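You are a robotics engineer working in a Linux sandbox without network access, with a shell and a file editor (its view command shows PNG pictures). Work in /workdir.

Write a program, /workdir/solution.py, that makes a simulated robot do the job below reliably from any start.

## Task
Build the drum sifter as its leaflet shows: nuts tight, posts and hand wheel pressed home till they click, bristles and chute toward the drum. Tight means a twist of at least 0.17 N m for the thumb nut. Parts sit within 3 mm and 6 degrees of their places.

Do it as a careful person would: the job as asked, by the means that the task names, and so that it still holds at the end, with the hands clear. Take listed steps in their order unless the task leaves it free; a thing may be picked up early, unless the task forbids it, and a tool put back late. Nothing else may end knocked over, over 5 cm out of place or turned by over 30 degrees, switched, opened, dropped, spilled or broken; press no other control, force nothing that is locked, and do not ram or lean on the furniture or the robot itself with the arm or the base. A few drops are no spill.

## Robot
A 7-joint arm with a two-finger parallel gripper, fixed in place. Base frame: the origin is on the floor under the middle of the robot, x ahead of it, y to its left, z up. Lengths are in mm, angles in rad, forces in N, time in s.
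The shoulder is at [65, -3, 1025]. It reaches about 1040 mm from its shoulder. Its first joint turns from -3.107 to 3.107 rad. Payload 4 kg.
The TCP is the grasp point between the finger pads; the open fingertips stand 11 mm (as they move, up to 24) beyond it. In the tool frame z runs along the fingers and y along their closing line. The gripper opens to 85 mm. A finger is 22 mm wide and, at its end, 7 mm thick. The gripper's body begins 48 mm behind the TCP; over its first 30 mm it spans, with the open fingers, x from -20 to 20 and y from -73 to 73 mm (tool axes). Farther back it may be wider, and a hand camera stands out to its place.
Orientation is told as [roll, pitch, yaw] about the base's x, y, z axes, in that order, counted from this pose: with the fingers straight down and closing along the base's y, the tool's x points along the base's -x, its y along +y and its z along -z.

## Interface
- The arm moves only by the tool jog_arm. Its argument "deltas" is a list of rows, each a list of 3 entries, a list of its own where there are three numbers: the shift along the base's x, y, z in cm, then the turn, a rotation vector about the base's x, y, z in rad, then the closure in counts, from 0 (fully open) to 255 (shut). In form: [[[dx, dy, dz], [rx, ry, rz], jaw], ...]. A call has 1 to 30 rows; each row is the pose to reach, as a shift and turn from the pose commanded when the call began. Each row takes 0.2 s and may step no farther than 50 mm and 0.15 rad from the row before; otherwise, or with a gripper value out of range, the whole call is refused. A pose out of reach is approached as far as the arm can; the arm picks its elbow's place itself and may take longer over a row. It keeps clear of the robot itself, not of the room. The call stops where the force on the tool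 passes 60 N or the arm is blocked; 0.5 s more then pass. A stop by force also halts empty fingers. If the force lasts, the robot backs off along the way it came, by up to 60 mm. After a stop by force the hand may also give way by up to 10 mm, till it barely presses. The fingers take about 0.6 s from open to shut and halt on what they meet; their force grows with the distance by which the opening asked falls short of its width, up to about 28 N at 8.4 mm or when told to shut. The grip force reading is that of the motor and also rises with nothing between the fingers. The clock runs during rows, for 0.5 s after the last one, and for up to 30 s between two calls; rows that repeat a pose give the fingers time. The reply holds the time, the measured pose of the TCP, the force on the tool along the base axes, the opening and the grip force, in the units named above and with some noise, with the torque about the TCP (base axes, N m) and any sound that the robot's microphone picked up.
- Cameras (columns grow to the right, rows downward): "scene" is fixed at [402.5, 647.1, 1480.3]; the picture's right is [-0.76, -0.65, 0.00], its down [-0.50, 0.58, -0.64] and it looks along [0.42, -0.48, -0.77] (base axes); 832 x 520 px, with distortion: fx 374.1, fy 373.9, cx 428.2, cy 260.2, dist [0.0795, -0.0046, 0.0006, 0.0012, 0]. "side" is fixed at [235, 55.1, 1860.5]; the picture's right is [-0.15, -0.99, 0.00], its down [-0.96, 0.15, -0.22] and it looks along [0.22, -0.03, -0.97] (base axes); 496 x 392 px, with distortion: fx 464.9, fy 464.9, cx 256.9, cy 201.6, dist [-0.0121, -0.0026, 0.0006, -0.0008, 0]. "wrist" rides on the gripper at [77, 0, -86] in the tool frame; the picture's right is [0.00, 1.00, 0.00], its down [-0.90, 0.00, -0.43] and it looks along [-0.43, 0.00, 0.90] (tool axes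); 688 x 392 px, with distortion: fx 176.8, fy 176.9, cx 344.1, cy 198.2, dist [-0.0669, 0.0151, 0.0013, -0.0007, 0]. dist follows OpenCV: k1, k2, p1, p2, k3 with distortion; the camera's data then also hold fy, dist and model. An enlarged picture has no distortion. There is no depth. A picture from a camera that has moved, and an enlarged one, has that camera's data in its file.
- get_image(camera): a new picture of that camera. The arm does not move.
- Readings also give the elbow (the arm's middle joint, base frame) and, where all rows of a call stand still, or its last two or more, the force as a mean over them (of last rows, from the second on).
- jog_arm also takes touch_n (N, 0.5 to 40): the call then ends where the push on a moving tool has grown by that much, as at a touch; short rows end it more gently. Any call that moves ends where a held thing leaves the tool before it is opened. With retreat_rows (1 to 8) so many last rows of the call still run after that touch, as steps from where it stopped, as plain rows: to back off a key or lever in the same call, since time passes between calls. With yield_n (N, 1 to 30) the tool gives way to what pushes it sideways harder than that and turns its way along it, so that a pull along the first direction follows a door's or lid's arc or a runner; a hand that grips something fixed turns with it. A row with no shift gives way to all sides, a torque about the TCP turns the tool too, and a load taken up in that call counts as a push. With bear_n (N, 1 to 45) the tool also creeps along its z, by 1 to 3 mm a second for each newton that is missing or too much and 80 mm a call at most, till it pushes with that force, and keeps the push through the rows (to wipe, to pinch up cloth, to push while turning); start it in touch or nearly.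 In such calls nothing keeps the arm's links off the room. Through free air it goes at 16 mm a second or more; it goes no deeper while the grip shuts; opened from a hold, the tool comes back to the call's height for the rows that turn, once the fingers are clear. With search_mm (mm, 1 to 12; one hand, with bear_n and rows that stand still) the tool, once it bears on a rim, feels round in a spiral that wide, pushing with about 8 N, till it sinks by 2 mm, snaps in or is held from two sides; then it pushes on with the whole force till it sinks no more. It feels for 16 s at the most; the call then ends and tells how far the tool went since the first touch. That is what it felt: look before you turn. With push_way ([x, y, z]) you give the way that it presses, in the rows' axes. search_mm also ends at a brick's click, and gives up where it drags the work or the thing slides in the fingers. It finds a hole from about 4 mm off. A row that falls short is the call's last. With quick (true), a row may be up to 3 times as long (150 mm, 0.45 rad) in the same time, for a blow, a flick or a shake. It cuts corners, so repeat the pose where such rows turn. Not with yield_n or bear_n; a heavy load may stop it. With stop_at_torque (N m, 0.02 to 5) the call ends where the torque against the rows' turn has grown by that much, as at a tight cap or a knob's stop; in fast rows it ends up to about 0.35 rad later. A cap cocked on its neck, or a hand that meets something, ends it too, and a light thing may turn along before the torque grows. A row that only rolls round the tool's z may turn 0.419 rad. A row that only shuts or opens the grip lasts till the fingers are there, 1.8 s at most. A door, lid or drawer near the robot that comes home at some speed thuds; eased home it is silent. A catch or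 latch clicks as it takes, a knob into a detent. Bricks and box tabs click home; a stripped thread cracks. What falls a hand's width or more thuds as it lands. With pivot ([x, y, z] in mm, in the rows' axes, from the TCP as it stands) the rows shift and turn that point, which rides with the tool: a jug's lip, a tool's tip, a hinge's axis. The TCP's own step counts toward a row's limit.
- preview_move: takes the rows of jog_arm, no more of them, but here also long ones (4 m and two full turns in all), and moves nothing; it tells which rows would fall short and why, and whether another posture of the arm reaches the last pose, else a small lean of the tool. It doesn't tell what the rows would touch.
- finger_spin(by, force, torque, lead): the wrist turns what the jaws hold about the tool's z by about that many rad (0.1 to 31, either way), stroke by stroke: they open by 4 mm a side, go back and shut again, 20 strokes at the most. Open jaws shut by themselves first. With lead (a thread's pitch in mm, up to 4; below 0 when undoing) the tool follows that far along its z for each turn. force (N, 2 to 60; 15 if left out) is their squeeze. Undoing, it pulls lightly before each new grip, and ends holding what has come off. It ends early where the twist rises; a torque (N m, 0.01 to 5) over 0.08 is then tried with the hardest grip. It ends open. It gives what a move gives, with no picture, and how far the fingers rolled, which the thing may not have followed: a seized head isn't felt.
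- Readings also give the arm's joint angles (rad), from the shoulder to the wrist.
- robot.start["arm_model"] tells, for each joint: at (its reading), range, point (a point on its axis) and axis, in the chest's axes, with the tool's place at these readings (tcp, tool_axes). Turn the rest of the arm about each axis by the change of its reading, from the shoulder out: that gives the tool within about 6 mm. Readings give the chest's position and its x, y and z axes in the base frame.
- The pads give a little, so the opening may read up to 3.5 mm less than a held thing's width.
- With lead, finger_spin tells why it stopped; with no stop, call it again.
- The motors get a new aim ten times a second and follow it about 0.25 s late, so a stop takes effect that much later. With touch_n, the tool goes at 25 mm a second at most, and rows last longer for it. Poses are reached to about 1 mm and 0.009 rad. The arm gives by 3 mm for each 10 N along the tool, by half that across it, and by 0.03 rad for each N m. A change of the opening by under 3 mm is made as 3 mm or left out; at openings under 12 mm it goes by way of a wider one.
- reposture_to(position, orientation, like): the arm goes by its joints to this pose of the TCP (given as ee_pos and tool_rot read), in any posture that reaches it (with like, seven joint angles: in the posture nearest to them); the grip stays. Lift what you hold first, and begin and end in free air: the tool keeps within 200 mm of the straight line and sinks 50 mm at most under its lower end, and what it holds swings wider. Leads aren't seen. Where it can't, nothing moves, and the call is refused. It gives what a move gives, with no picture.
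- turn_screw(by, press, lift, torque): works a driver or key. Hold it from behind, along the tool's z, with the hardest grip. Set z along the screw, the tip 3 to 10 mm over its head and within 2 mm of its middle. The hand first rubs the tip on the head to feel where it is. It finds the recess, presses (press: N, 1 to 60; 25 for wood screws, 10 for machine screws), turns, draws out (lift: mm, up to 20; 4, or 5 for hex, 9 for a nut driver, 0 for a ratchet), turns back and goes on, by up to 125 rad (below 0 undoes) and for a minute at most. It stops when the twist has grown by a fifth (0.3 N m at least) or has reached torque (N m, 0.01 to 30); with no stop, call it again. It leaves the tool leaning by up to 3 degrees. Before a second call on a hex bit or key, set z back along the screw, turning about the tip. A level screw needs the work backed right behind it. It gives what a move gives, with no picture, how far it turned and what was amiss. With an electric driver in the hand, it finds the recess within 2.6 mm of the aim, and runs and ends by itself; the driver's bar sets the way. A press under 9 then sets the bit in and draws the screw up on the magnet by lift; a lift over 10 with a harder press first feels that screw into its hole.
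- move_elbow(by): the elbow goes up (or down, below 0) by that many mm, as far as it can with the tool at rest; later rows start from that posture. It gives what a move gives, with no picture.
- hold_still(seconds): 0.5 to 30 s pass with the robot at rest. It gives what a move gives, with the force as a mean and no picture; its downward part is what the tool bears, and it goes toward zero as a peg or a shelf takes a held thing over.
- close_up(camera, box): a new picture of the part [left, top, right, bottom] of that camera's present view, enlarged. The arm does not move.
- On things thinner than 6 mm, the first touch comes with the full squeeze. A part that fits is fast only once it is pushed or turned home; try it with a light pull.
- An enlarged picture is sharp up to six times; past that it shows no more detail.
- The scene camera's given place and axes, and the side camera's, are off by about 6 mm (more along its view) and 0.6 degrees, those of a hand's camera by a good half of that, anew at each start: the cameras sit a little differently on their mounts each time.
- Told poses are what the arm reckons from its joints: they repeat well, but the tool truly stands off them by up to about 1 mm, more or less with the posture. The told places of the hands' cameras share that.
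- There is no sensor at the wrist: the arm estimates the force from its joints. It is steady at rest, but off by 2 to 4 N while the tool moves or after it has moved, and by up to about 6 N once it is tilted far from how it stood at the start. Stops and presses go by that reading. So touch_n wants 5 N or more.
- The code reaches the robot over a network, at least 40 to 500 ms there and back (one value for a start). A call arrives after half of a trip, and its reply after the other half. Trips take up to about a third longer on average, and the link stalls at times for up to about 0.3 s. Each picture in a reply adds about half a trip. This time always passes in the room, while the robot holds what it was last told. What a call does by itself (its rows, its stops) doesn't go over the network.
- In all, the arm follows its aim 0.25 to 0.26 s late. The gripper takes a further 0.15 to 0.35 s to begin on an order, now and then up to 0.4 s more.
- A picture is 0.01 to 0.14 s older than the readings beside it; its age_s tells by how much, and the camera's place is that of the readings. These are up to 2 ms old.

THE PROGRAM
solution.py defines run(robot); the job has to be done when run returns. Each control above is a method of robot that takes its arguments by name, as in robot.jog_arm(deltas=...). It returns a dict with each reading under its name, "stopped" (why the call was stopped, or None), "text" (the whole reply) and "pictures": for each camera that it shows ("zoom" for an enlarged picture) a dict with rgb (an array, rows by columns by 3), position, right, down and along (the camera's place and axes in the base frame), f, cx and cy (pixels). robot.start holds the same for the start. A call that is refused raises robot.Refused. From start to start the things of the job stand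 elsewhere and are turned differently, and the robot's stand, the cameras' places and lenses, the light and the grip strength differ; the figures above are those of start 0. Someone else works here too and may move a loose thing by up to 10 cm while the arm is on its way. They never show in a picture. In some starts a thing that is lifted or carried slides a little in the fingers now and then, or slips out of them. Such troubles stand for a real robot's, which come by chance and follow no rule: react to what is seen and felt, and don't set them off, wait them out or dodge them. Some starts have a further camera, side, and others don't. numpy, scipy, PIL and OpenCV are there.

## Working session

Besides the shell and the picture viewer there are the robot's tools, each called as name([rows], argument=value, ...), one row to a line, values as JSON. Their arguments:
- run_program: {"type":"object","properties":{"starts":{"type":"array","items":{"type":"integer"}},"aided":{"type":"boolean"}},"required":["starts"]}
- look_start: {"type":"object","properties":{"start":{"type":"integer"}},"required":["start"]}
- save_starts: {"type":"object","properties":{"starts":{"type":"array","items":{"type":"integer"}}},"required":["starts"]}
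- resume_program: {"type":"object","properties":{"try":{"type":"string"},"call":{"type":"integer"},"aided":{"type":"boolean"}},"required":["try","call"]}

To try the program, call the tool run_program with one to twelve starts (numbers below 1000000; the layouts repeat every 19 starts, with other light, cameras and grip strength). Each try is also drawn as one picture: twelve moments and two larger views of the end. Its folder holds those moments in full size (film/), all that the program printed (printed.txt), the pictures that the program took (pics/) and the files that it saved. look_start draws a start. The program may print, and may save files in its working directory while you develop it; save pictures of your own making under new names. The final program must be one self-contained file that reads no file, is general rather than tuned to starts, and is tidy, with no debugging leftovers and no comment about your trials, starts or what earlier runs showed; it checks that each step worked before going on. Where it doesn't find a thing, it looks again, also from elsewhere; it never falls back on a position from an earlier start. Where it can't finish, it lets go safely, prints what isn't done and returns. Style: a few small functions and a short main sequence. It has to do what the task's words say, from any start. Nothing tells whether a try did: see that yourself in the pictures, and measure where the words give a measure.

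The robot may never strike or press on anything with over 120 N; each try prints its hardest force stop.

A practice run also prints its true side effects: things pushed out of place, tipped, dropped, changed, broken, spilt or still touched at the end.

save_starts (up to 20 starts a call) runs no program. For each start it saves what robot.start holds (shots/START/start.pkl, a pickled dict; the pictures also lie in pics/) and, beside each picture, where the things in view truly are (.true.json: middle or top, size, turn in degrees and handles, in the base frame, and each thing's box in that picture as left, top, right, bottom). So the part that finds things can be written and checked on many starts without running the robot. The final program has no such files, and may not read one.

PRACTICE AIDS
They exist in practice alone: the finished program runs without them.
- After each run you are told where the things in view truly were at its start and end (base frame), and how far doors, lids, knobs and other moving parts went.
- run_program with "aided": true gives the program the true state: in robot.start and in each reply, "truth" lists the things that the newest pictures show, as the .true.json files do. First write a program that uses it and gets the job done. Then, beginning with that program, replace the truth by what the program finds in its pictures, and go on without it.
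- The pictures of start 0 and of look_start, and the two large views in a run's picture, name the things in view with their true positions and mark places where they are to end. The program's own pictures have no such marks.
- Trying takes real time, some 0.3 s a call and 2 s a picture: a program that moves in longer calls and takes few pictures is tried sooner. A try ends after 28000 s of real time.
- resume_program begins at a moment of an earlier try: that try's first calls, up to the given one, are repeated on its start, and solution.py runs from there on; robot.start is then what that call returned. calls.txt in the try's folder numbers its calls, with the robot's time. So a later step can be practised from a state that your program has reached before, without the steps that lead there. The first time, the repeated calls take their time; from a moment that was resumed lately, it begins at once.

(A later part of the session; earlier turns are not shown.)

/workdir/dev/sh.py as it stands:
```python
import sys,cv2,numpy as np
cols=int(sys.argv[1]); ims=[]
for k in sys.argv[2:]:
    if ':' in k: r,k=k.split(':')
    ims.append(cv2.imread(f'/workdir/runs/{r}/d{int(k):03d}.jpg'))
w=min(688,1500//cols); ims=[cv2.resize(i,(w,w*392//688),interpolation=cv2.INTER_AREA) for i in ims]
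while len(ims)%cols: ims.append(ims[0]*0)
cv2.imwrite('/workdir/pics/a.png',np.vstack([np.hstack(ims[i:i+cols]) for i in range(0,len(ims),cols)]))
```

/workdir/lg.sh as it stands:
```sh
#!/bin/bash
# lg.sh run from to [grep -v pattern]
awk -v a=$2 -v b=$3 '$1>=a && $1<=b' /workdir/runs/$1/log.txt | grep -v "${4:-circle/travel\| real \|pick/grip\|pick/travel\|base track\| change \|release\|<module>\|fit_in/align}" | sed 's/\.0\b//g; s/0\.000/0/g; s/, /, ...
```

```bash
cd /workdir && ./lg.sh 043_start111 1183 1290 "circle/travel\| real \|_dropping/travel" 220; ./lg.sh 043_start111 114 215 "circle/travel\| real \|_dropping/travel\|base track\| path " 200
```

```text
 1183   . handle/release [378.8,542.6,950.6] F [-0.6,-0.4,1.3] w 29.7 q [0,0,1.4,-1.4] 
 1183 ==== PART nut <120 -27 130 | 0 0 0>
 1192 found nut 53.8 [0.05,0.02,0] <169 563.6 772.8 | -1.781 -0.704 -1.781> moved [-4.9,-5.7,15.9] pics [104,105]
 1195   . straighten/raise_elbow [176.2,577.6,854.6] F [-0.6,1.8,0.9] w 29.7 q [-0,0.2,1.4,0.8] out of reach,approached as far as the arm can: row 1
 1205 found nut 260 [0.42,0.02,0] <99.1 419.1 769.4 | 0 0 -2.337> moved [-80.2,-155.3,20.1] pics [106,107,108]
 1213 found nut 53.8 [0.25,0.32,0] <100.2 420.1 769.1 | -0 0 -2.189> moved [1,1,-0.2] pics [109,110]
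 1217   . locate/sweep [133.7,452.5,1064.5] F [-1,-0.1,2.5] w 29.7 q [-0.3,0.1,2,1.2] 
 1223   . locate/sweep [8.1,337.6,1065] F [-2.8,-0.3,1.9] w 29.7 q [-0.2,-0.1,1,-1.5] 
 1225   . locate/sweep [136.4,331.2,1065.4] F [-1.1,0.2,2.4] w 29.7 q [-0.1,-0,1,-1.5] 
 1227   . locate/sweep [254.5,278.1,1065.2] F [-2.2,1.5,0.8] w 29.7 q [0.1,0,1,-1.6] 
 1229   . locate/sweep [344.8,185.4,1065] F [-0.1,0.2,2.1] w 29.7 q [0.3,0.1,1,-1.6] 
 1231   . locate/sweep [393.8,64.8,1064.7] F [-0.6,1.9,1.8] w 29.7 q [0.4,0.1,1,-1.7] 
 1232   . straighten/raise_elbow [393.6,65.3,1065.1] F [-0.5,1.6,1.6] w 29.7 q [0.4,0.1,1,-1.7] out of reach,approached as far as the arm can: row 1
 1234   . locate/sweep [394.1,-65.6,1064.9] F [0.3,1.4,1.7] w 29.7 q [0.6,0.2,1,-1.8] 
 1235   . straighten/raise_elbow [394.2,-64.8,1064.9] F [0,1.4,1.7] w 29.7 q [0.6,0.2,1,-1.8] out of reach,approached as far as the arm can: row 1
 1237   . locate/sweep [344.8,-185.4,1065.2] F [0.2,1.4,1.3] w 29.7 q [0.8,0.2,1,-1.8] 
 1239   . straighten/raise_elbow [345.1,-185,1065] F [0,0.6,2.1] w 29.7 q [0.5,0.1,1,-1.7] out of reach,approached as far as the arm can: row 1
 1240   . locate/sweep [254.9,-278.6,1064.9] F [-0.1,1.5,1.9] w 29.7 q [0.7,0.2,1,-1.8] 
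 1242   . straighten/raise_elbow [254.9,-278.6,1064.9] F [-0.2,1.6,1.9] w 29.7 q [0.7,0.2,1,-1.8] out of reach,approached as far as the arm can: row 1
 1248   . locate/sweep [380.9,-459.1,1064.4] F [-1,1.1,1.1] w 29.7 q [0.4,-0.2,1.6,1.7] 
 1249   . straighten/raise_elbow [380.7,-458.7,1064.7] F [-0.5,0.8,1.1] w 29.7 q [0.4,-0.2,1.6,1.7] out of reach,approached as far as the arm can: row 1
 1251   . locate/sweep [463,-388.4,1064.3] F [-1.3,0.7,1.5] w 29.7 q [0.3,-0.2,1.6,1.7] 
 1252   . locate/sweep [530.3,-305.8,1066.4] F [-1.3,-1.4,1.8] w 29.7 q [0.3,-0.2,1.6,1.7] 
 1254   . locate/sweep [579.1,-209.6,1064.6] F [-1.3,0.5,1.4] w 29.7 q [0.2,-0.1,1.6,1.7] 
 1256   . locate/sweep [609.8,-107,1065.1] F [0.4,1.4,3.6] w 29.7 q [0.2,-0.1,1.6,1.6] 
 1258   . locate/sweep [619.1,0.3,1065.2] F [-1.4,-0.2,1.2] w 29.7 q [0.2,-0.1,1.6,1.6] 
 1260   . locate/sweep [610.2,106.4,1064.7] F [-0.7,0.5,3] w 29.7 q [0.1,-0,1.6,1.6] 
 1262   . locate/sweep [579.8,209.7,1065.7] F [-0.3,0.5,1] w 29.7 q [0.1,-0,1.6,1.6] 
 1264   . locate/sweep [529.5,304.9,1064.2] F [0.2,0.1,2.3] w 29.7 q [-0,0,1.6,1.6] 
 1266   . locate/sweep [462.4,389.4,1064.9] F [-0.5,-0.1,1.9] w 29.7 q [-0.1,0,1.6,1.5] 
 1267   . locate/sweep [381.6,458.4,1065] F [-0.8,0.5,1.8] w 29.7 q [-0.1,0.1,1.6,1.5] 
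 1269   . locate/sweep [287.6,511.7,1065.1] F [-0.8,-0.9,2] w 29.7 q [-0.2,0.1,1.6,1.5] 
 1271   . locate/sweep [186,545.7,1065] F [-2.1,-0.6,2.3] w 29.7 q [-0.2,0.1,1.6,1.5] 
 1273   . locate/sweep [79.5,560,1064.8] F [-1,-0.6,2] w 29.7 q [-0.2,0.1,1.6,1.5] 
 1275   . locate/sweep [-27.1,553.2,1065.1] F [-0.2,0.5,1.8] w 29.7 q [-0.3,0.2,1.6,1.5] 
 1276   . locate/sweep [-131.5,525.6,1065.3] F [-0.2,0.3,1.3] w 29.7 q [-0.4,0.2,1.6,1.4] 
 1276 found nut None [0.43] <126 479.4 749.3 | 0 -0 1.992> moved [26.9,60.4,-20.1] pics []
  114 fine <3.9 -0.7 -5.3 | -0.002 0.006 0.002> <446 437.9 739.8 | 0 0 -0.785>
  114 support 0.676
  114 found base pads [0.4] <522.3 362.4 974.6 | -2.656 1.103 0.676> moved  pics [0]
  114 found drum None [0.53] <479.6 132.2 802.3 | -1.454 0.703 -0.703> moved  pics []
  114 found long pan None [0.63] <266.7 360.8 740.3 | -0 0 1.204> moved  pics []
  114 found brush None [0.66] <596.1 209.9 767.1 | -2.993 0.954 0> moved  pics []
  114 found hopper None [0.65] <110.7 525 787.1 | 0 0 0.778> moved  pics []
  114 found stand None [0.69] <255 680.6 749.1 | 0 -0 2.384> moved  pics []
  114 found stand None [0.69] <218.8 715 748.9 | 0 0 -0.757> moved  pics []
  114 found short pan None [0.62] <344.8 269.4 740.4 | -0 -0 -0.813> moved  pics []
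  114 found keeper None [0.64] <215.2 806.1 753 | -3.057 0.725 -0> moved  pics []
  114 found keeper None [0.64] <307 619 761 | -2.904 -1.198 0> moved  pics []
  114 found wheel None [0.54] <707.7 128.5 740.9 | 0 -0 -0.682> moved  pics []
  114 found nut None [0.74] <39.4 688.8 740.1 | 0 0 -0.661> moved  pics []
  114 found nut None [0.56] <28.2 510.7 740.7 | -0 -0 2.570> moved  pics []
  114 found nut None [0.53] <179.4 574.4 749.3 | 0 -0 -0.566> moved  pics []
  114 found nut None [0.5] <234.1 595.7 749.2 | 0 -0 -0.657> moved  pics []
  114 found post None [0.63] <646.1 355.1 749.5 | 0 -0 1.610> moved  pics []
  114 found post None [0.62] <681.4 319.8 749.3 | 0 -0 2.028> moved  pics []
  114 found post None [0.61] <752.4 249.1 749.1 | 0 -0 1.322> moved  pics []
  114 found post None [0.59] <717 284.6 748.9 | 0 -0 1.121> moved  pics []
  114 ==== PART long pan <-36 0 18 | 0 0 0>
  152 found long pan 119 [0.54,0.56,0] <266.6 362 739.9 | 0 0 1.205> moved [-0.1,1.1,-0.4] pics [1,2]
  152 offset long pan 184 -17.9 1.15
  152 plan 3.49 skew 0 w 3 gc 0 lean [7.6,7.6] q [[0.2,0.6,-0.5,1.9],[-0,0.6,1.7,1.7]]
  156   . pick/grip [268.6,357,853] F [-1.5,-0.2,2.5] w 15.1 q [0.2,-0.6,0.6,-1.6] 
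  162 found long pan hover [0.71] <266.4 360.8 739.9 | -0 0 -1.938> moved [-0.2,-1.2,0] pics [3]
  165   . handle/pick [315.8,341.6,800.4] F [-0.5,0.1,2.6] w 15.1 q [-0.3,0.1,0.7,0.3] 
  167   . handle/pick [312.6,343.1,776.2] F [-1.9,-0.1,0.3] w 15.1 q [-0.2,0.1,0.6,0.3] 
  168   . pick/grip [312.6,343.2,776.5] F [-1.8,0,0.5] w 2.8 q [-0.2,0.1,0.6,0.3] 
  170   . handle/lift_out [312.2,343.2,811.8] F [-1.2,-1.3,0.9] w 2.8 q [-0.3,0,0.7,0.3] 
  170 goal 2.13
  176 hold 18 0.36/0.37 <0.7 -0.9 2.2 | 0.036 -0.031 0.004> pic 5
  176 change <-1.8 -0.1 -2.8 | -0.037 0.031 -0.003>
  179   . fit_in/align [384,428.9,817.7] F [0.7,0.8,0.4] w 2.8 q [0.4,-0.3,0.8,-1.5] 
  179 hold 51 0.32/0.36 <-1 -0.2 7.4 | 0.048 0.048 0.013> pic 7
  179 change <1.5 -1 -6.9 | -0.048 -0.048 -0.013>
  179 goal 11.6
  191 hold 0 0.50/0.46 <-2.2 -0 -0.5 | 0.001 0.004 0.001> pic 8
  193   . align/present [298.9,399.1,805.1] F [-1.2,-0.5,0.1] w 2.8 q [-0.4,0.4,0.8,1] 
  193 goal 0.0239
  197 hold 0 0.49/0.46 <0.5 0.4 -1 | -0.006 -0.004 -0.007> pic 10
  197 change <-2.1 0.1 0.7 | 0.006 0.005 0.006>
  200   . fit_in/align [454.6,500.3,823.2] F [-0.8,0.8,1.3] w 2.8 q [-0.4,0.4,1.3,1.3] 
  203   . lay/advance [455.2,500.3,801.3] F [0.3,-0.7,3.7] w 2.8 q [-0.4,0.4,1.2,1.3] 
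  203 short -1.5
  204   . release/grip [454.4,500.1,798.4] F [0,0.3,1.7] w 10.1 q [-0.4,0.4,1.2,1.3] 
  206   . handle/release [455.4,501.5,849.1] F [-1.2,-0.6,0.1] w 10.1 q [-0.4,0.3,1.4,1.3] 
  210   . straighten/raise_elbow [436,450,867.6] F [0,-0.1,1.2] w 10.1 q [-0.3,0.2,1.1,1.3] out of reach,approached as far as the arm can: row 1
  214 found long pan 119 [0.52,0.56,0.55] <423 466 760.3 | 0.064 -0.027 -0.775> moved [0.4,1.7,3.7] pics [11,12]
  214 offset long pan 2.22 2.47 0.0684
  214 ==== PART short pan <70 0 18 | 0 0 0>
```

```bash
cd /workdir && ./lg.sh 043_start111 1277 1310 "circle/travel\| real \|_dropping/travel" 220; ./lg.sh 043_start111 304 1183 "circle/travel\| real \|_dropping/travel\|base track" 200 | grep -E "PART|found (stand|keeper|nut) [0-9]|thud|LOST" ; python3 dev/sh.py 3 043_start111:11 12 106 107 109 110 111 112 113
```

```text
 1299 found nut 53.8 [0.75,0.79,0] <126.4 479.6 749.4 | 0 -0 2.017> moved [0.5,0.1,0.1] pics [111,112]
 1299 offset nut 413 -120 2.11e-08
 1299 plan 1.08e+03 skew 0 w 23 gc 0 lean [0,0] q [[0,0.7,1.2,1.7],[0,1.1,1.7,1.3]]
 1299 plan 1.02e+03 skew 0 w 23 gc 4 lean [30,30] q [[-2.7,0.3,-0.2,2.3],[-0.3,1.2,-0.4,1.5]]
 1303   . straighten/raise_elbow [167,457.6,843.4] F [-2.9,-1,1.4] w 29.7 q [0.4,-1.2,0.8,-2] out of reach,approached as far as the arm can: row 1
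 1306   . straighten/raise_elbow [167.5,457.2,843] F [-2.6,-1.4,2.6] w 29.7 q [0.3,-1.2,0.7,-2] out of reach,approached as far as the arm can: row 1
  304 ==== PART stand <120 0 18 | 0 0 0>
  314 found stand 105 [0.69,0.68,0] <254.6 680.8 748.6 | 0 0 -0.759> moved [-0.4,0.2,-0.5] pics [22,23]
  381 found stand 105 [0.39,0.54,0.12] <505.1 381.6 764 | 0.316 -0.133 2.341> moved [-7.8,9.3,2.3] pics [30,31]
  431 found stand 105 [0.66,0.71,0.71] <531.3 353.8 758 | 0 0 -0.789> moved [0.5,0.4,-0.1] pics [37,38]
  431 ==== PART stand <-120 0 18 | 0 0 0>
  444 found stand 105 [0.29,0,0] <176.8 627.5 745.7 | -0.064 -0.155 2.325> moved [-46.6,-92.1,-3.6] pics [39,40]
  458 found stand 260 [0.61,0.01,0.05] <167.9 617.8 749.2 | 0 -0 2.368> moved [-50.8,-97.1,0.3] pics [41,42,43]
  468 found stand 105 [0.65,0.71,0] <168.3 618.1 749.2 | 0 -0 2.367> moved [0.4,0.3,0] pics [44,45]
  517 found stand 105 [0.69,0.8,0.74] <361.8 522.8 757.9 | -0 0 2.360> moved [0.4,0.6,-0.3] pics [51,52]
  517 ==== PART drum <0 0 112 | 0 0 0>
  581 ==== PART keeper <120 0 118 | 0 0 0>
  591 found keeper 81.4 [0.72,0.78,0] <215.2 806.6 752 | -3.056 0.728 -0> moved [-0,0.5,-1] pics [62,63]
  640 found keeper 81.4 [0.74,0.78,0.74] <531 351.8 870.2 | 1.204 2.902 0> moved [0.1,0.3,1] pics [69,70]
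  640 ==== PART keeper <-120 0 118 | 0 0 3.142>
  650 found keeper 81.4 [0.04,0,0] <272.7 553.7 758.8 | -0.770 0.784 1.294> moved [-33.8,-60.2,6.9] pics [71,72]
  663 found keeper 260 [0.62,0,0.13] <253 519.6 749.2 | -0.221 -0.106 -2.366> moved [-53.2,-98.5,0.1] pics [73,74,75]
  672 found keeper 81.4 [0.69,0.72,0] <255.1 521.1 748.7 | -0 0 -2.371> moved [1.3,0.6,-0.3] pics [76,77]
  719 found keeper 81.4 [0.75,0.8,0.79] <360.4 523.1 858.1 | 0 -0 -0.784> moved [0.6,0.8,0.6] pics [83,84]
  719 ==== PART nut <-120 -27 130 | 0 0 0>
  730 found nut 53.8 [0.76,0.78,0] <40.2 688.3 740.7 | 0 0 -0.827> moved [0.8,-0.5,0.5] pics [85,86]
  936 ==== PART nut <-120 27 130 | 0 0 0>
  945 found nut 53.8 [0.19,0.05,0] <13.5 518 776.5 | 1.602 -1.132 -0.210> moved [-19.5,2.3,25.5] pics [92,93]
  961 found nut 260 [0.56,0.13,0] <181.6 500 748.9 | 0 -0 -1.129> moved [153.3,-10.7,8.2] pics [94,95,96]
  973 found nut 53.8 [0.59,0.65,0] <181.8 499.4 749.3 | 0 0 -1.026> moved [0.2,-0.7,0.4] pics [97,98]
 1183 ==== PART nut <120 -27 130 | 0 0 0>
```

View /workdir/pics/a.png

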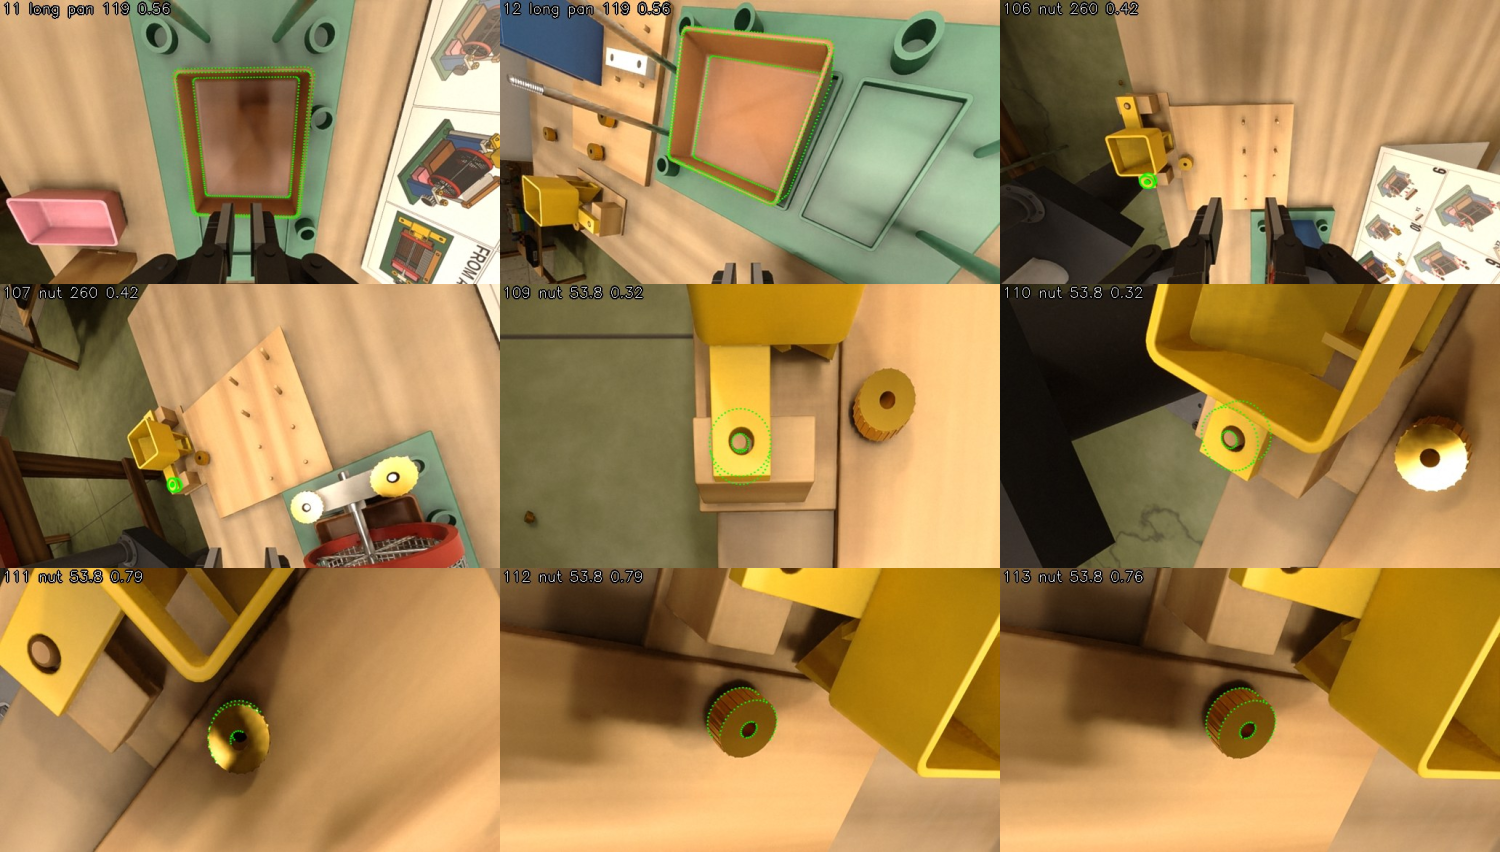

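View /workdir/runs/043_start111/film.png

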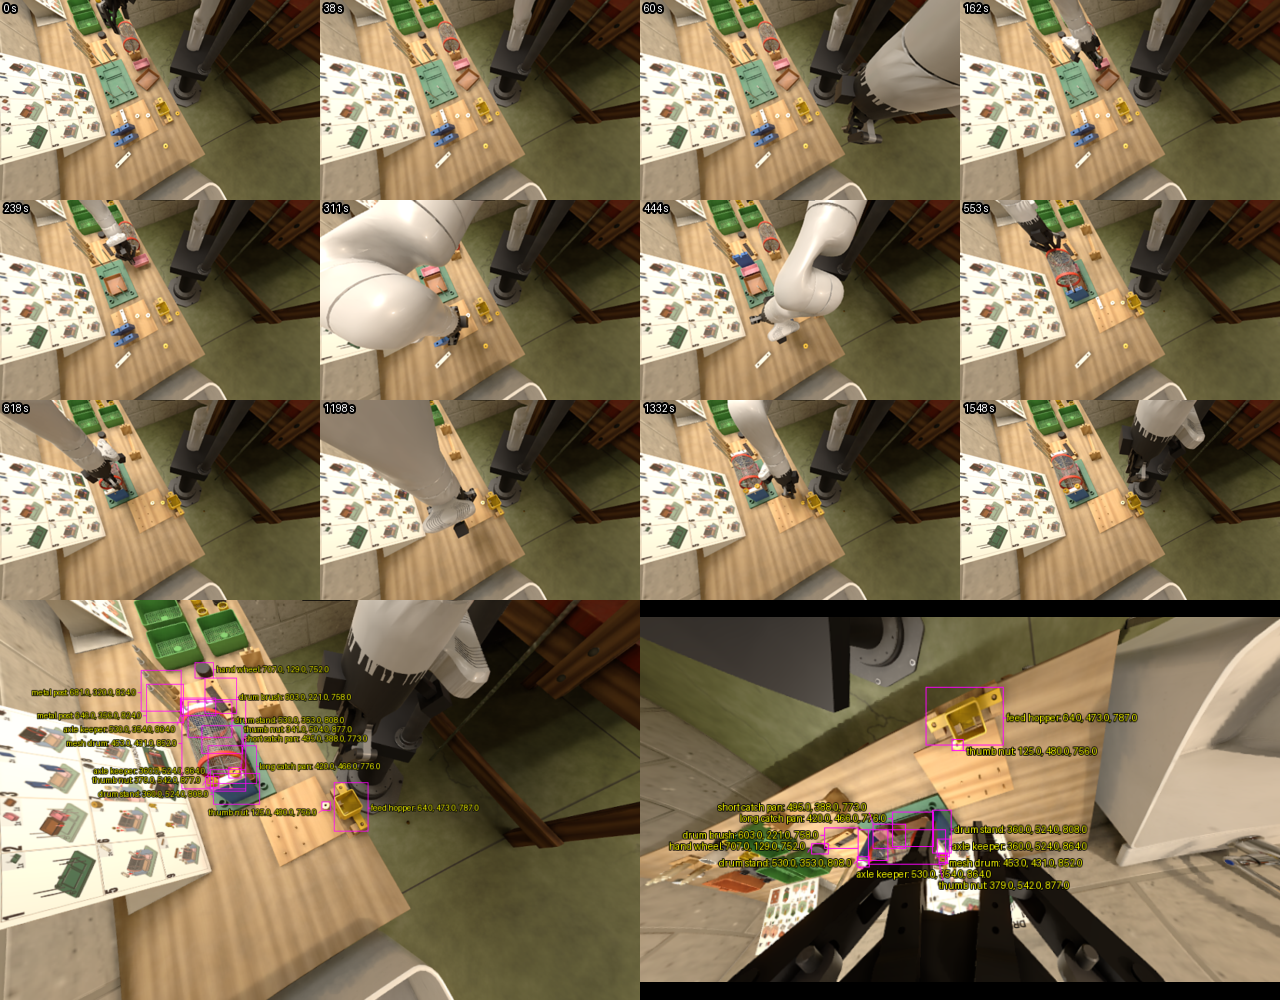

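```bash
cd /workdir && cat src/80_job.py
```

```text
# ---------------------------------------------------------------- handling a part

def holding(bench):
    return abs(bench.arm.width - bench.span + 1) < 4 and bench.arm.width > 1.5 and 'left' not in bench.arm.stopped


def pick(bench, part, move):
    """Checks from right above that the part is still there, and grips it."""
    arm, shape, bench.move = bench.arm, part.shape, move
    arm.grip(bench.span + 12)
    if not bench.travel(shift(z=60) @ move.pose @ move.grip.tool @ move.skew @ shift(z=-25)):
        return False
    view = bench.glance(part, part.middle, shape.radius + 35)
    pose = refine(shape, move.pose, [view], [1.5, 1.5, 1, 0, 0, 1 / shape.radius], reaches=(10, 6, 3, 2))
    log_found(part, [(pose, support(shape, pose, [view], 0.6))], [view], 'hover')  # dev
    if support(shape, pose, [view], 0.6) < 0.28:
        return False
    part.pose, tool = pose, pose @ move.grip.tool @ move.skew
    arrived = arm.slide(tool @ shift(z=-25), 15, touch_n=10) and arm.slide(tool, 5, touch_n=8)
    if arrived or norm(place_of(arm.pose) - place_of(tool)) < 3:
        arm.grip(0)
        if holding(bench):
            bench.held, bench.hold = part, move.skew @ shift(y=-place_of(inv(arm.pose) @ tool)[1]) @ inv(arm.pose) @ pose
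            return True
        part.misses.append(place_of(move.grip.tool))
    for side in (-1, 1):  # something may be in a finger's way there
        x, y = (place_of(arm.pose, (0, side * (bench.span / 2 + 9), 20))[:2] - Relief.CORNER).astype(int)
        bench.clutter[y - 4:y + 5, x - 4:x + 5] += 40
    release(bench, 12)
    return False


def lift_out(bench):
    """Lifts till the fingers are above where the part stood, so that a part that slides back can't drag its holder."""
    arm, part = bench.arm, bench.held
    top = apply(part.pose, part.shape.corners)[:, 2].max()
    arm.slide(shift(z=np.clip(top + 32 - arm.pose[2, 3], 35, 70)) @ arm.pose, 8)


def release(bench, gap=7):
    """Opens a little and backs off. A part that has slipped out on its way is reckoned to lie on the table below."""
    arm, part = bench.arm, bench.held
    if part:
        part.pose, bench.held = arm.pose @ bench.hold, None
        if not holding(bench) and norm(offset(bench, part)[:2]) > part.kind.entry / 2:
            part.pose = shift(z=bench.table - lowest(part.shape, part.pose)) @ part.pose
            log('LOST', part.kind.name, part.pose)  # dev
    arm.grip(bench.span + gap)
    arm.follow([*line(arm.pose, arm.pose @ shift(z=-30), 10), shift(z=20) @ arm.pose @ shift(z=-30)])


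def measure_hold(bench):
    """Measures how the part sits in the fingers; true where the picture leaves no doubt."""
    part, tool = bench.held, bench.arm.pose
    view = bench.glance(part, middles(part.shape, tool @ bench.hold), part.shape.radius + 25)
    pose, score = find_held(part.shape, part.pose, view, tool @ shift(z=fingertip(bench.span) - 8), rotvec(bench.move.skew))
    if score > 0.12:
        bench.hold = inv(tool) @ pose
    return score > 0.42


def present(bench):
    """Holds the part low over the clear spot, ready to be set down, and measures it against the bare table."""
    arm, shape = bench.arm, bench.held.shape
    for _ in range(3):
        goal = best_goal(bench, parking)
        if goal is None:
            goal = shift(*bench.spot) @ DOWN @ bench.hold
            goal = shift(z=bench.table - lowest(shape, goal)) @ goal
        target = goal @ inv(bench.hold)
        arrived = bench.travel(shift(z=35) @ target)
        if not holding(bench):
            return
        measure_hold(bench)
        if arrived and norm(rotvec(target @ bench.hold @ inv(goal))) < 0.15:
            arm.slide(shift(z=20) @ goal @ inv(bench.hold), 8)
            return


def align(bench):
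    """Brings the held part before its place, by pictures of both. Returns the tool's target, if it gets there."""
    arm, part, off = bench.arm, bench.held, np.inf
    back = shift(*-bench.base.pose[:3, :3] @ part.kind.way * part.kind.entry)
    for attempt in range(5):
        if off > 2:
            goal = best_goal(bench, places) if holding(bench) else None
            if goal is None or not bench.travel(shift(z=15) @ back @ goal @ inv(bench.hold)):
                return None
            place, target = inv(bench.base.pose) @ goal, goal @ inv(bench.hold)
        if not holding(bench):
            return None
        base = bench.track_base((place_of(arm.pose) + middles(part.shape, target @ bench.hold)) / 2)
        if base is None and not attempt:
            bench.locate_base()
            continue
        sure = measure_hold(bench)
        change = inv(target) @ (bench.base.pose if base is None else base) @ place @ inv(bench.hold)
        target, off = target @ change, max(norm(place_of(change)) / 2.5, norm(rotvec(change)) / 0.04)
        log('change', change)  # dev
        if off > 2 and not sure:
            present(bench)
        elif off <= 2 and arm.slide(back @ target, 8) and attempt and off < 1:
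            return target
    return target if off <= 2 else None


def advance(arm, target, way, force, step=2.5):
    """Goes on along the way till it touches; tells how far short of the target it is."""
    arm.slide(shift(*way * 4) @ target, step, touch_n=force)
    log('short', (place_of(target) - place_of(arm.pose)) @ way)  # dev
    return (place_of(target) - place_of(arm.pose)) @ way


def lay(bench, target, way, slack=2.5):
    """Brings the part to within a slack of the target; where it catches, feels for the way on."""
    arm = bench.arm
    for spiral in (2.5, 4, 0):
        if advance(arm, target, way, 6, 2) < (slack if spiral else max(slack, 6.5)):
            return True
        if spiral and holding(bench):
            arm.feel(way, 8, spiral)
            target = shift(*way * ((place_of(target) - place_of(arm.pose)) @ way)) @ arm.pose
    return False


def click(bench, target, way):
    """Presses the part home, ever harder, till it clicks."""
    arm, clicks = bench.arm, bench.arm.clicks
    if not lay(bench, target, way, 7):
        return False
    for _ in range(10):
        if arm.clicks == clicks and (place_of(arm.pose) - place_of(target)) @ way < 7:
            arm.slide(shift(*way * 2.5) @ arm.pose, 1)
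    bench.held.mounted = arm.clicks > clicks
    return True


def screw(bench, target, way):
    """Sets the nut on its thread and spins it tight."""
    arm, nut = bench.arm, bench.held
    if not lay(bench, target, way, 9):
        return False
    station = [*place_of(arm.pose)[:2], (bench.base.pose @ nut.place)[2, 3] + 6 + fingertip(bench.span)]
    bench.held, nut.pose = None, bench.base.pose @ nut.place
    for _ in range(7):
        arm.note(arm.robot.finger_spin(by=21, force=20, torque=0.25, lead=1))
        nut.mounted = 'twist' in arm.stopped
        if nut.mounted or arm.width < bench.span:
            break
        arm.grip(bench.span + 10)
        arm.raise_elbow()
        arm.slide(shift(*station - place_of(arm.pose)) @ arm.pose, 3, touch_n=6)
    return True


FASTENED = {NUT: screw, WHEEL: click, POST: click}


def fit_in(bench, short):
    """Puts the held part in its place; short is how far it has to go if it is part of the way in already."""
    arm, part = bench.arm, bench.held
    way = bench.base.pose[:3, :3] @ part.kind.way
    for attempt in range(3):
        target = align(bench) if attempt or short is None else shift(*way * short) @ arm.pose
        if target is None or part.shape is NUT and bench.hold[2, 2] > -0.99:
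            return False
        if FASTENED.get(part.shape, lay)(bench, target, way):
            if part.kind.last_nudge:
                arm.slide(shift(*(bench.base.pose @ part.place)[:3, :3] @ part.kind.last_nudge) @ arm.pose, 0.6)
            return True
        arm.slide(shift(*-way * part.kind.entry) @ target, 5, touch_n=8)
        if holding(bench):
            present(bench)
    return False


def park(bench):
    """Sets the held part down on the clear spot, or failing that right below."""
    present(bench)
    if holding(bench):
        drop = lowest(bench.held.shape, bench.arm.pose @ bench.hold) - bench.table
        advance(bench.arm, shift(z=-3 - drop) @ bench.arm.pose, -UP, 5, 1.5)


def drags(bench, part):
    """Ways to slide the part, the easiest first: the shift, and the pose in which the shut fingers press on its top."""
    relief, cloud, options = bench.relief(part), apply(part.pose, part.shape.cloud), []
    top = shift(*cloud[norm(cloud - part.middle - 200 * UP, axis=1).argmin()]) @ turn(*rotvec(bench.base.pose))
    leans = [shift(y=y) @ turn(a, b) for y in (-4, 4) for a in np.arange(-2, 3) / 10 for b in (-0.3, 0, 0.3)]
    outward = turn(z=np.arctan2(*(part.middle - SHOULDER)[1::-1]))
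    stretches = [shift(*place_of(top)) @ outward @ shift(6) @ turn(a) @ turn(y=-b) for a in (-0.4, 0.4) for b in (0.6, 0.9)]
    tools = product([*top @ np.array(leans), *stretches], ROUND @ DOWN @ shift(z=-fingertip(0)))
    for way in (top @ ROUND[::2])[:, :3, 0]:
        costs = 30 * (1 + tools[:, 2, 2])
        for length in (0, 14, 28, 50, 75, 100, 130, 160, 200, 245, 290, 335):
            step = shift(*way * length)
            costs += (relief.crowding(step @ tools, hand(0).cloud) + bench.awkward(step @ tools)) / 4
            if costs.min() > BAN / 4 or length and relief.crowding(shift(z=4) @ step[None], cloud)[0] > BAN:
                break
            options += [(costs.min() + length / 3, step, tools[costs.argmin()])] * (length > 0)
    return [option[1:] for option in sorted(options, key=lambda option: option[0])]


def drag(bench, part):
    """Slides a part that the fingers can't get round to where they can."""
    arm, pose = bench.arm, part.pose
    for step, tool in drags(bench, part):
        part.pose = step @ pose
        freed, part.pose = plan(bench, part, parking, part.kind.grips, 0).cost < 500, pose
        if freed:
            log('DRAG', step, tool)  # dev
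            arm.grip(0)
            if bench.travel(shift(z=30) @ tool) and advance(arm, shift(z=-3) @ tool, -UP, 6, 2) < 10:
                arm.follow(line(arm.pose, step @ arm.pose, 4), bear_n=6, push_way=[0, 0, -1])
                part.pose = step @ pose
            arm.slide(shift(z=40) @ arm.pose, 5)
            return


# ---------------------------------------------------------------- the job

def offset(bench, part):
    """How far the part is from its place: across its way in, short along it, and by angle."""
    poses = inv(bench.base.pose) @ part.pose @ part.kind.twins
    axis = {NUT: 2, POST: 2, WHEEL: 2, DRUM: 0}.get(part.shape)
    angles = norm(rotvec(inv(part.place) @ poses), axis=1) if axis is None else np.arccos(
        (poses[:, :3, axis] @ part.place[:3, axis]).clip(-1, 1))
    error = middles(part.shape, part.place) - middles(part.shape, poses[angles.argmin()])
    short = error @ part.kind.way
    return norm(error - short * part.kind.way), short, angles.min()


def choose_move(bench, part, attempt, started):
    """Straight to the part's place, or first to the clear spot where that is much easier."""
    direct = plan(bench, part, places, fitting_grips(part), attempt)
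    parked = attempt and norm(part.middle[:2] - bench.spot[:2]) < 50
    if direct.cost < (BAN if started or parked else 45):
        return direct
    detour = plan(bench, part, parking, part.kind.grips, attempt)
    return detour if detour.cost + 30 < direct.cost else direct


def handle(bench, part, attempt):
    """Checks whether the part is in its place; if not, takes it there or a step on the way."""
    across, short, angle = offset(bench, part)
    bench.spot = part.middle if bench.spot is None else bench.spot
    log('offset', part.kind.name, across, short, angle)  # dev
    if TRUTH and across < 9: log_truth(bench.arm.robot)  # dev
    slack = 2.7 if part.shape in (LONG_PAN, SHORT_PAN) else 4.5  # the others are centred by pins or slots
    part.mounted = part.shape not in FASTENED and across < slack and -6 < short < 3 and angle < 0.07 + attempt / 400
    if part.mounted:
        return
    started = part.shape in FASTENED and across < 4 and short < part.kind.entry and angle < 0.2
    move = choose_move(bench, part, attempt, started)
    if move.cost > BAN and not started:
        drag(bench, part)
        part.stuck = getattr(part, 'stuck', 0) + 1  # dev
    if move.cost > BAN or started and move.aim is parking or not pick(bench, part, move):
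        return
    if not started:
        lift_out(bench)
    placed = holding(bench) and move.aim is places and fit_in(bench, short if started else None)
    if holding(bench) and not placed:
        park(bench)
    release(bench)


def install(bench, part):
    """Keeps at one part till it is seen, heard or felt to be in its place."""
    for attempt in range(14):
        try:
            if DROP and getattr(part, 'stuck', 0) > 3 or DROP and attempt > 11: return False  # dev
            if not bench.locate(part):
                return False
            if not attempt:
                bench.note_cradle(part)
            handle(bench, part, attempt)
        except bench.arm.robot.Refused as refusal:
            print('Refused:', refusal)
            if bench.held:
                park(bench)
            release(bench)
        if part.mounted:
            part.pose = bench.base.pose @ part.place
            return True
    return False


def survey(bench):
    """Finds the base and the parts, the largest first."""
    for _ in range(3):
        pictures = bench.sweep()
        if bench.find_base(pictures):
            bench.parts = [Part(kind, place) for kind in KIT for place in kind.places]
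            bench.find_parts(pictures, sorted(bench.parts, key=lambda part: -part.shape.radius * (part.shape is not POST)))
            for part in bench.parts:
                bench.note_cradle(part)
            keep_survey(bench, pictures)  # dev
            return True
    return False


def run(robot):
    bench = Bench(Arm(robot))
    if not survey(bench):
        print('Not done: the base was not found.')
        return
    if LIMIT == 0: return finish_log(bench)  # dev
    for part in bench.parts:
        if skipped(bench, part): continue  # dev
        log('==== PART', part.kind.name, part.place); note_time()  # dev
        if not install(bench, part):
            print(f'Not done: the {part.kind.name} and all after it.')
            if DROP: FAILED.add(part.kind.name); log('GAVE UP'); continue  # dev
            break
    bench.arm.slide(shift(z=1050 - bench.arm.pose[2, 3]) @ bench.arm.pose, 40)
    finish_log(bench)  # dev
```

```bash
cd /workdir && ./lg.sh 043_start111 290 400 2>&1 | head -80; cat lg.sh
```

```text
  292   . lay/feel [453.2,357,798.1] F [1,1.1,9.1] w 3.1 q [0.7,-0.4,0.6,-1.3] went: [-2.3,0.8,-0.4]
  293   . lay/advance [453,356.9,799] F [2,2.7,2.7] w 2.8 q [0.7,-0.4,0.6,-1.3] stopped in row 4 TOUCH
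  293 short 5.87
  298   . straighten/raise_elbow [443.2,359.3,846.6] F [-0.1,2,1.9] w 10.1 q [0.4,0.1,0.7,-1.7] out of reach,approached as far as the arm can: row 1
  301   . _dropping/travel [383.4,433.1,857.1] F [0,-0.1,1.7] w 10.1 q [0.3,0.1,0.9,-1.5] 
  304   . _dropping/travel [495.9,384.8,878.6] F [-1.6,-1.4,0] w 10.1 q [0.1,-0.3,1.2,-1.2] 
  304 found short pan 98.1 [0.61,0.65,0.6] <493.3 389.1 757.1 | 0 -0 2.358> moved [1.1,0.5,-7.9] pics [20,21]
  304 offset short pan 1.6 -0.708 0479
  304 ==== PART stand <120 0 18 | 0 0 0>
  311   . _dropping/travel [167.5,644.4,902.2] F [-1.2,1.1,0.8] w 10.1 q [-0,0,1.4,-1] 
  314   . _dropping/travel [248.8,606.8,918.6] F [-2.1,-2.5,1.5] w 10.1 q [-0.4,-0.4,1.4,-0.5] 
  314 found stand 105 [0.69,0.68,0] <254.6 680.8 748.6 | 0 0 -0.759> moved [-0.4,0.2,-0.5] pics [22,23]
  314 offset stand 428 -9.2 0.0256
  314 plan 1.1 skew 0 w 18 gc 0 lean [15,15] q [[-0.2,0.9,0.6,1],[0.1,0.6,-0.2,1.6]]
  321   . _dropping/travel [248.1,674.1,924.2] F [-1.4,-0.2,1.8] w 30 q [-0,0.2,1.1,-0.6] 
  321 found stand hover [0.7] <254.6 680 748.2 | 0 -0 2.384> moved [0,-0.8,-0.4] pics [24]
  325   . handle/pick [248.4,673,864] F [-1.3,0.5,2.7] w 30 q [-0,0.2,1,-0.6] 
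  326   . handle/pick [252.2,677.3,840.1] F [-0.7,0,1.9] w 30 q [-0,0.2,0.9,-0.6] 
  329   . handle/lift_out [251.9,677.7,880.5] F [-0.5,-0.7,-0.2] w 17.9 q [-0,0.2,1,-0.6] 
  329 goal 0.597
  329 path 25 h [50,52,52,52,52,55,62,50,50,76,114,170,171] xy [[-306,36],[-124,-128],[120,0]]
  337   . _dropping/travel [528.7,351.7,1001] F [-0.5,-0.8,-0.1] w 18.5 q [-0.2,0,1,0.1] heard: thud
  337 hold 16 0.12/0.24 <-4.4 1.2 22.9 | 0.016 0.005 -0.009> pic 26
  337 goal 1.09
  337 path 14 h [170,171,170,113,57,50,51] xy [[121,4],[53,-132],[-73,-180]]
  343   . _dropping/travel [261,361.6,890.7] F [0.2,1.2,0.4] w 18.5 q [0,0.4,0.7,-1.3] 
  343 hold 18 0.32/0.36 <-4.8 -0.2 6.6 | 0.022 0.059 0.030> pic 27
  346   . align/present [264.9,364.7,883] F [-0.4,0.3,0.2] w 18.5 q [-0,0.3,0.7,-1.1] 
  346 goal 0.864
  346 path 15 h [50,50,50,50,86,142,170,171] xy [[-74,-179],[38,-128],[120,0]]
  351   . _dropping/travel [528.6,353.7,1031.7] F [-1,0.4,0.4] w 18.5 q [-0.2,0.1,1.2,0.1] 
  351 hold 0 0.37/0.36 <-0.4 0.2 -0.2 | 0.002 0.008 0.011> pic 29
  360   . lay/advance [527.7,355,956.9] F [-1.4,0.6,0] w 18.5 q [-0.2,0.1,1,0.1] 
  363   . lay/advance [525.6,357.1,937.5] F [-1.5,1.2,-0.2] w 18.5 q [-0.2,0.1,1,0.1] stopped in row 13 TOUCH
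  363 short 56.9
  370   . lay/feel [521.2,363.1,883.1] F [-1.3,1.4,2.1] w 18.5 q [-0.2,0.2,0.8,0] went: [-1.7,1.6,-31.3] stopped in row 3: it sank and bears again,or is held from two sides
  372   . lay/advance [521.4,363.3,883.1] F [-1.6,1,2.6] w 18.5 q [-0.2,0.2,0.8,0] stopped in row 4 TOUCH
  372 short 2.45
  377   . _dropping/travel [454.8,295.3,914.1] F [-0.9,0.2,1.7] w 25.2 q [-0.2,0.1,1.1,0] 
  381   . _dropping/travel [458,330.5,930.3] F [1.3,1.1,1.5] w 25.2 q [-0.1,0.7,1.4,0.1] 
  381 found stand 105 [0.39,0.54,0.12] <505.1 381.6 764 | 0.316 -0.133 2.341> moved [-7.8,9.3,2.3] pics [30,31]
  381 offset stand 24.9 4.44 0.269
  381 plan 2.81 skew 0 w 18 gc 0 lean [15.4,0] q [[0.3,1.2,-0.4,1.2],[0,1.1,-0.1,1.2]]
  388   . _dropping/travel [526.6,358.9,936.1] F [0,-0.6,1.8] w 30.5 q [-0.3,-0,1.4,0.2] 
  388 found stand hover [0.64] <505.4 381.1 764 | 0.107 0.255 -0.778> moved [0.3,-0.5,-0.1] pics [32]
  391   . handle/pick [527.4,358.6,877.6] F [-1.1,0.3,2.5] w 30.5 q [-0.3,-0,1.2,0.2] 
  393   . handle/pick [522.5,363.9,852.6] F [-1.5,-0.2,1.6] w 30.5 q [-0.3,-0,1.2,0.2] 
  396   . handle/lift_out [523.6,364.3,893.9] F [-2.3,-1.2,0.2] w 17.9 q [-0.3,-0,1.3,0.2] 
  396 goal 0.267
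  396 path 6 h [171,171,171] xy [[96,3],[110,1],[120,0]]
  400   . _dropping/travel [529.8,353.7,1001.4] F [-1.4,0.4,1] w 17.9 q [-0.2,0.1,1.5,0.1] 
  400 hold 11 0.23/0.57 <-0.3 1.4 3.8 | -0.001 -0.002 0.002> pic 34
#!/bin/bash
# lg.sh run from to [grep -v pattern]
awk -v a=$2 -v b=$3 '$1>=a && $1<=b' /workdir/runs/$1/log.txt | grep -v "${4:-circle/travel\| real \|pick/grip\|pick/travel\|base track\| change \|release\|<module>\|fit_in/align}" | sed 's/\.0\b//g; s/0\.000/0/g; s/, /,/g' | cut -c1-${5:-190}
```

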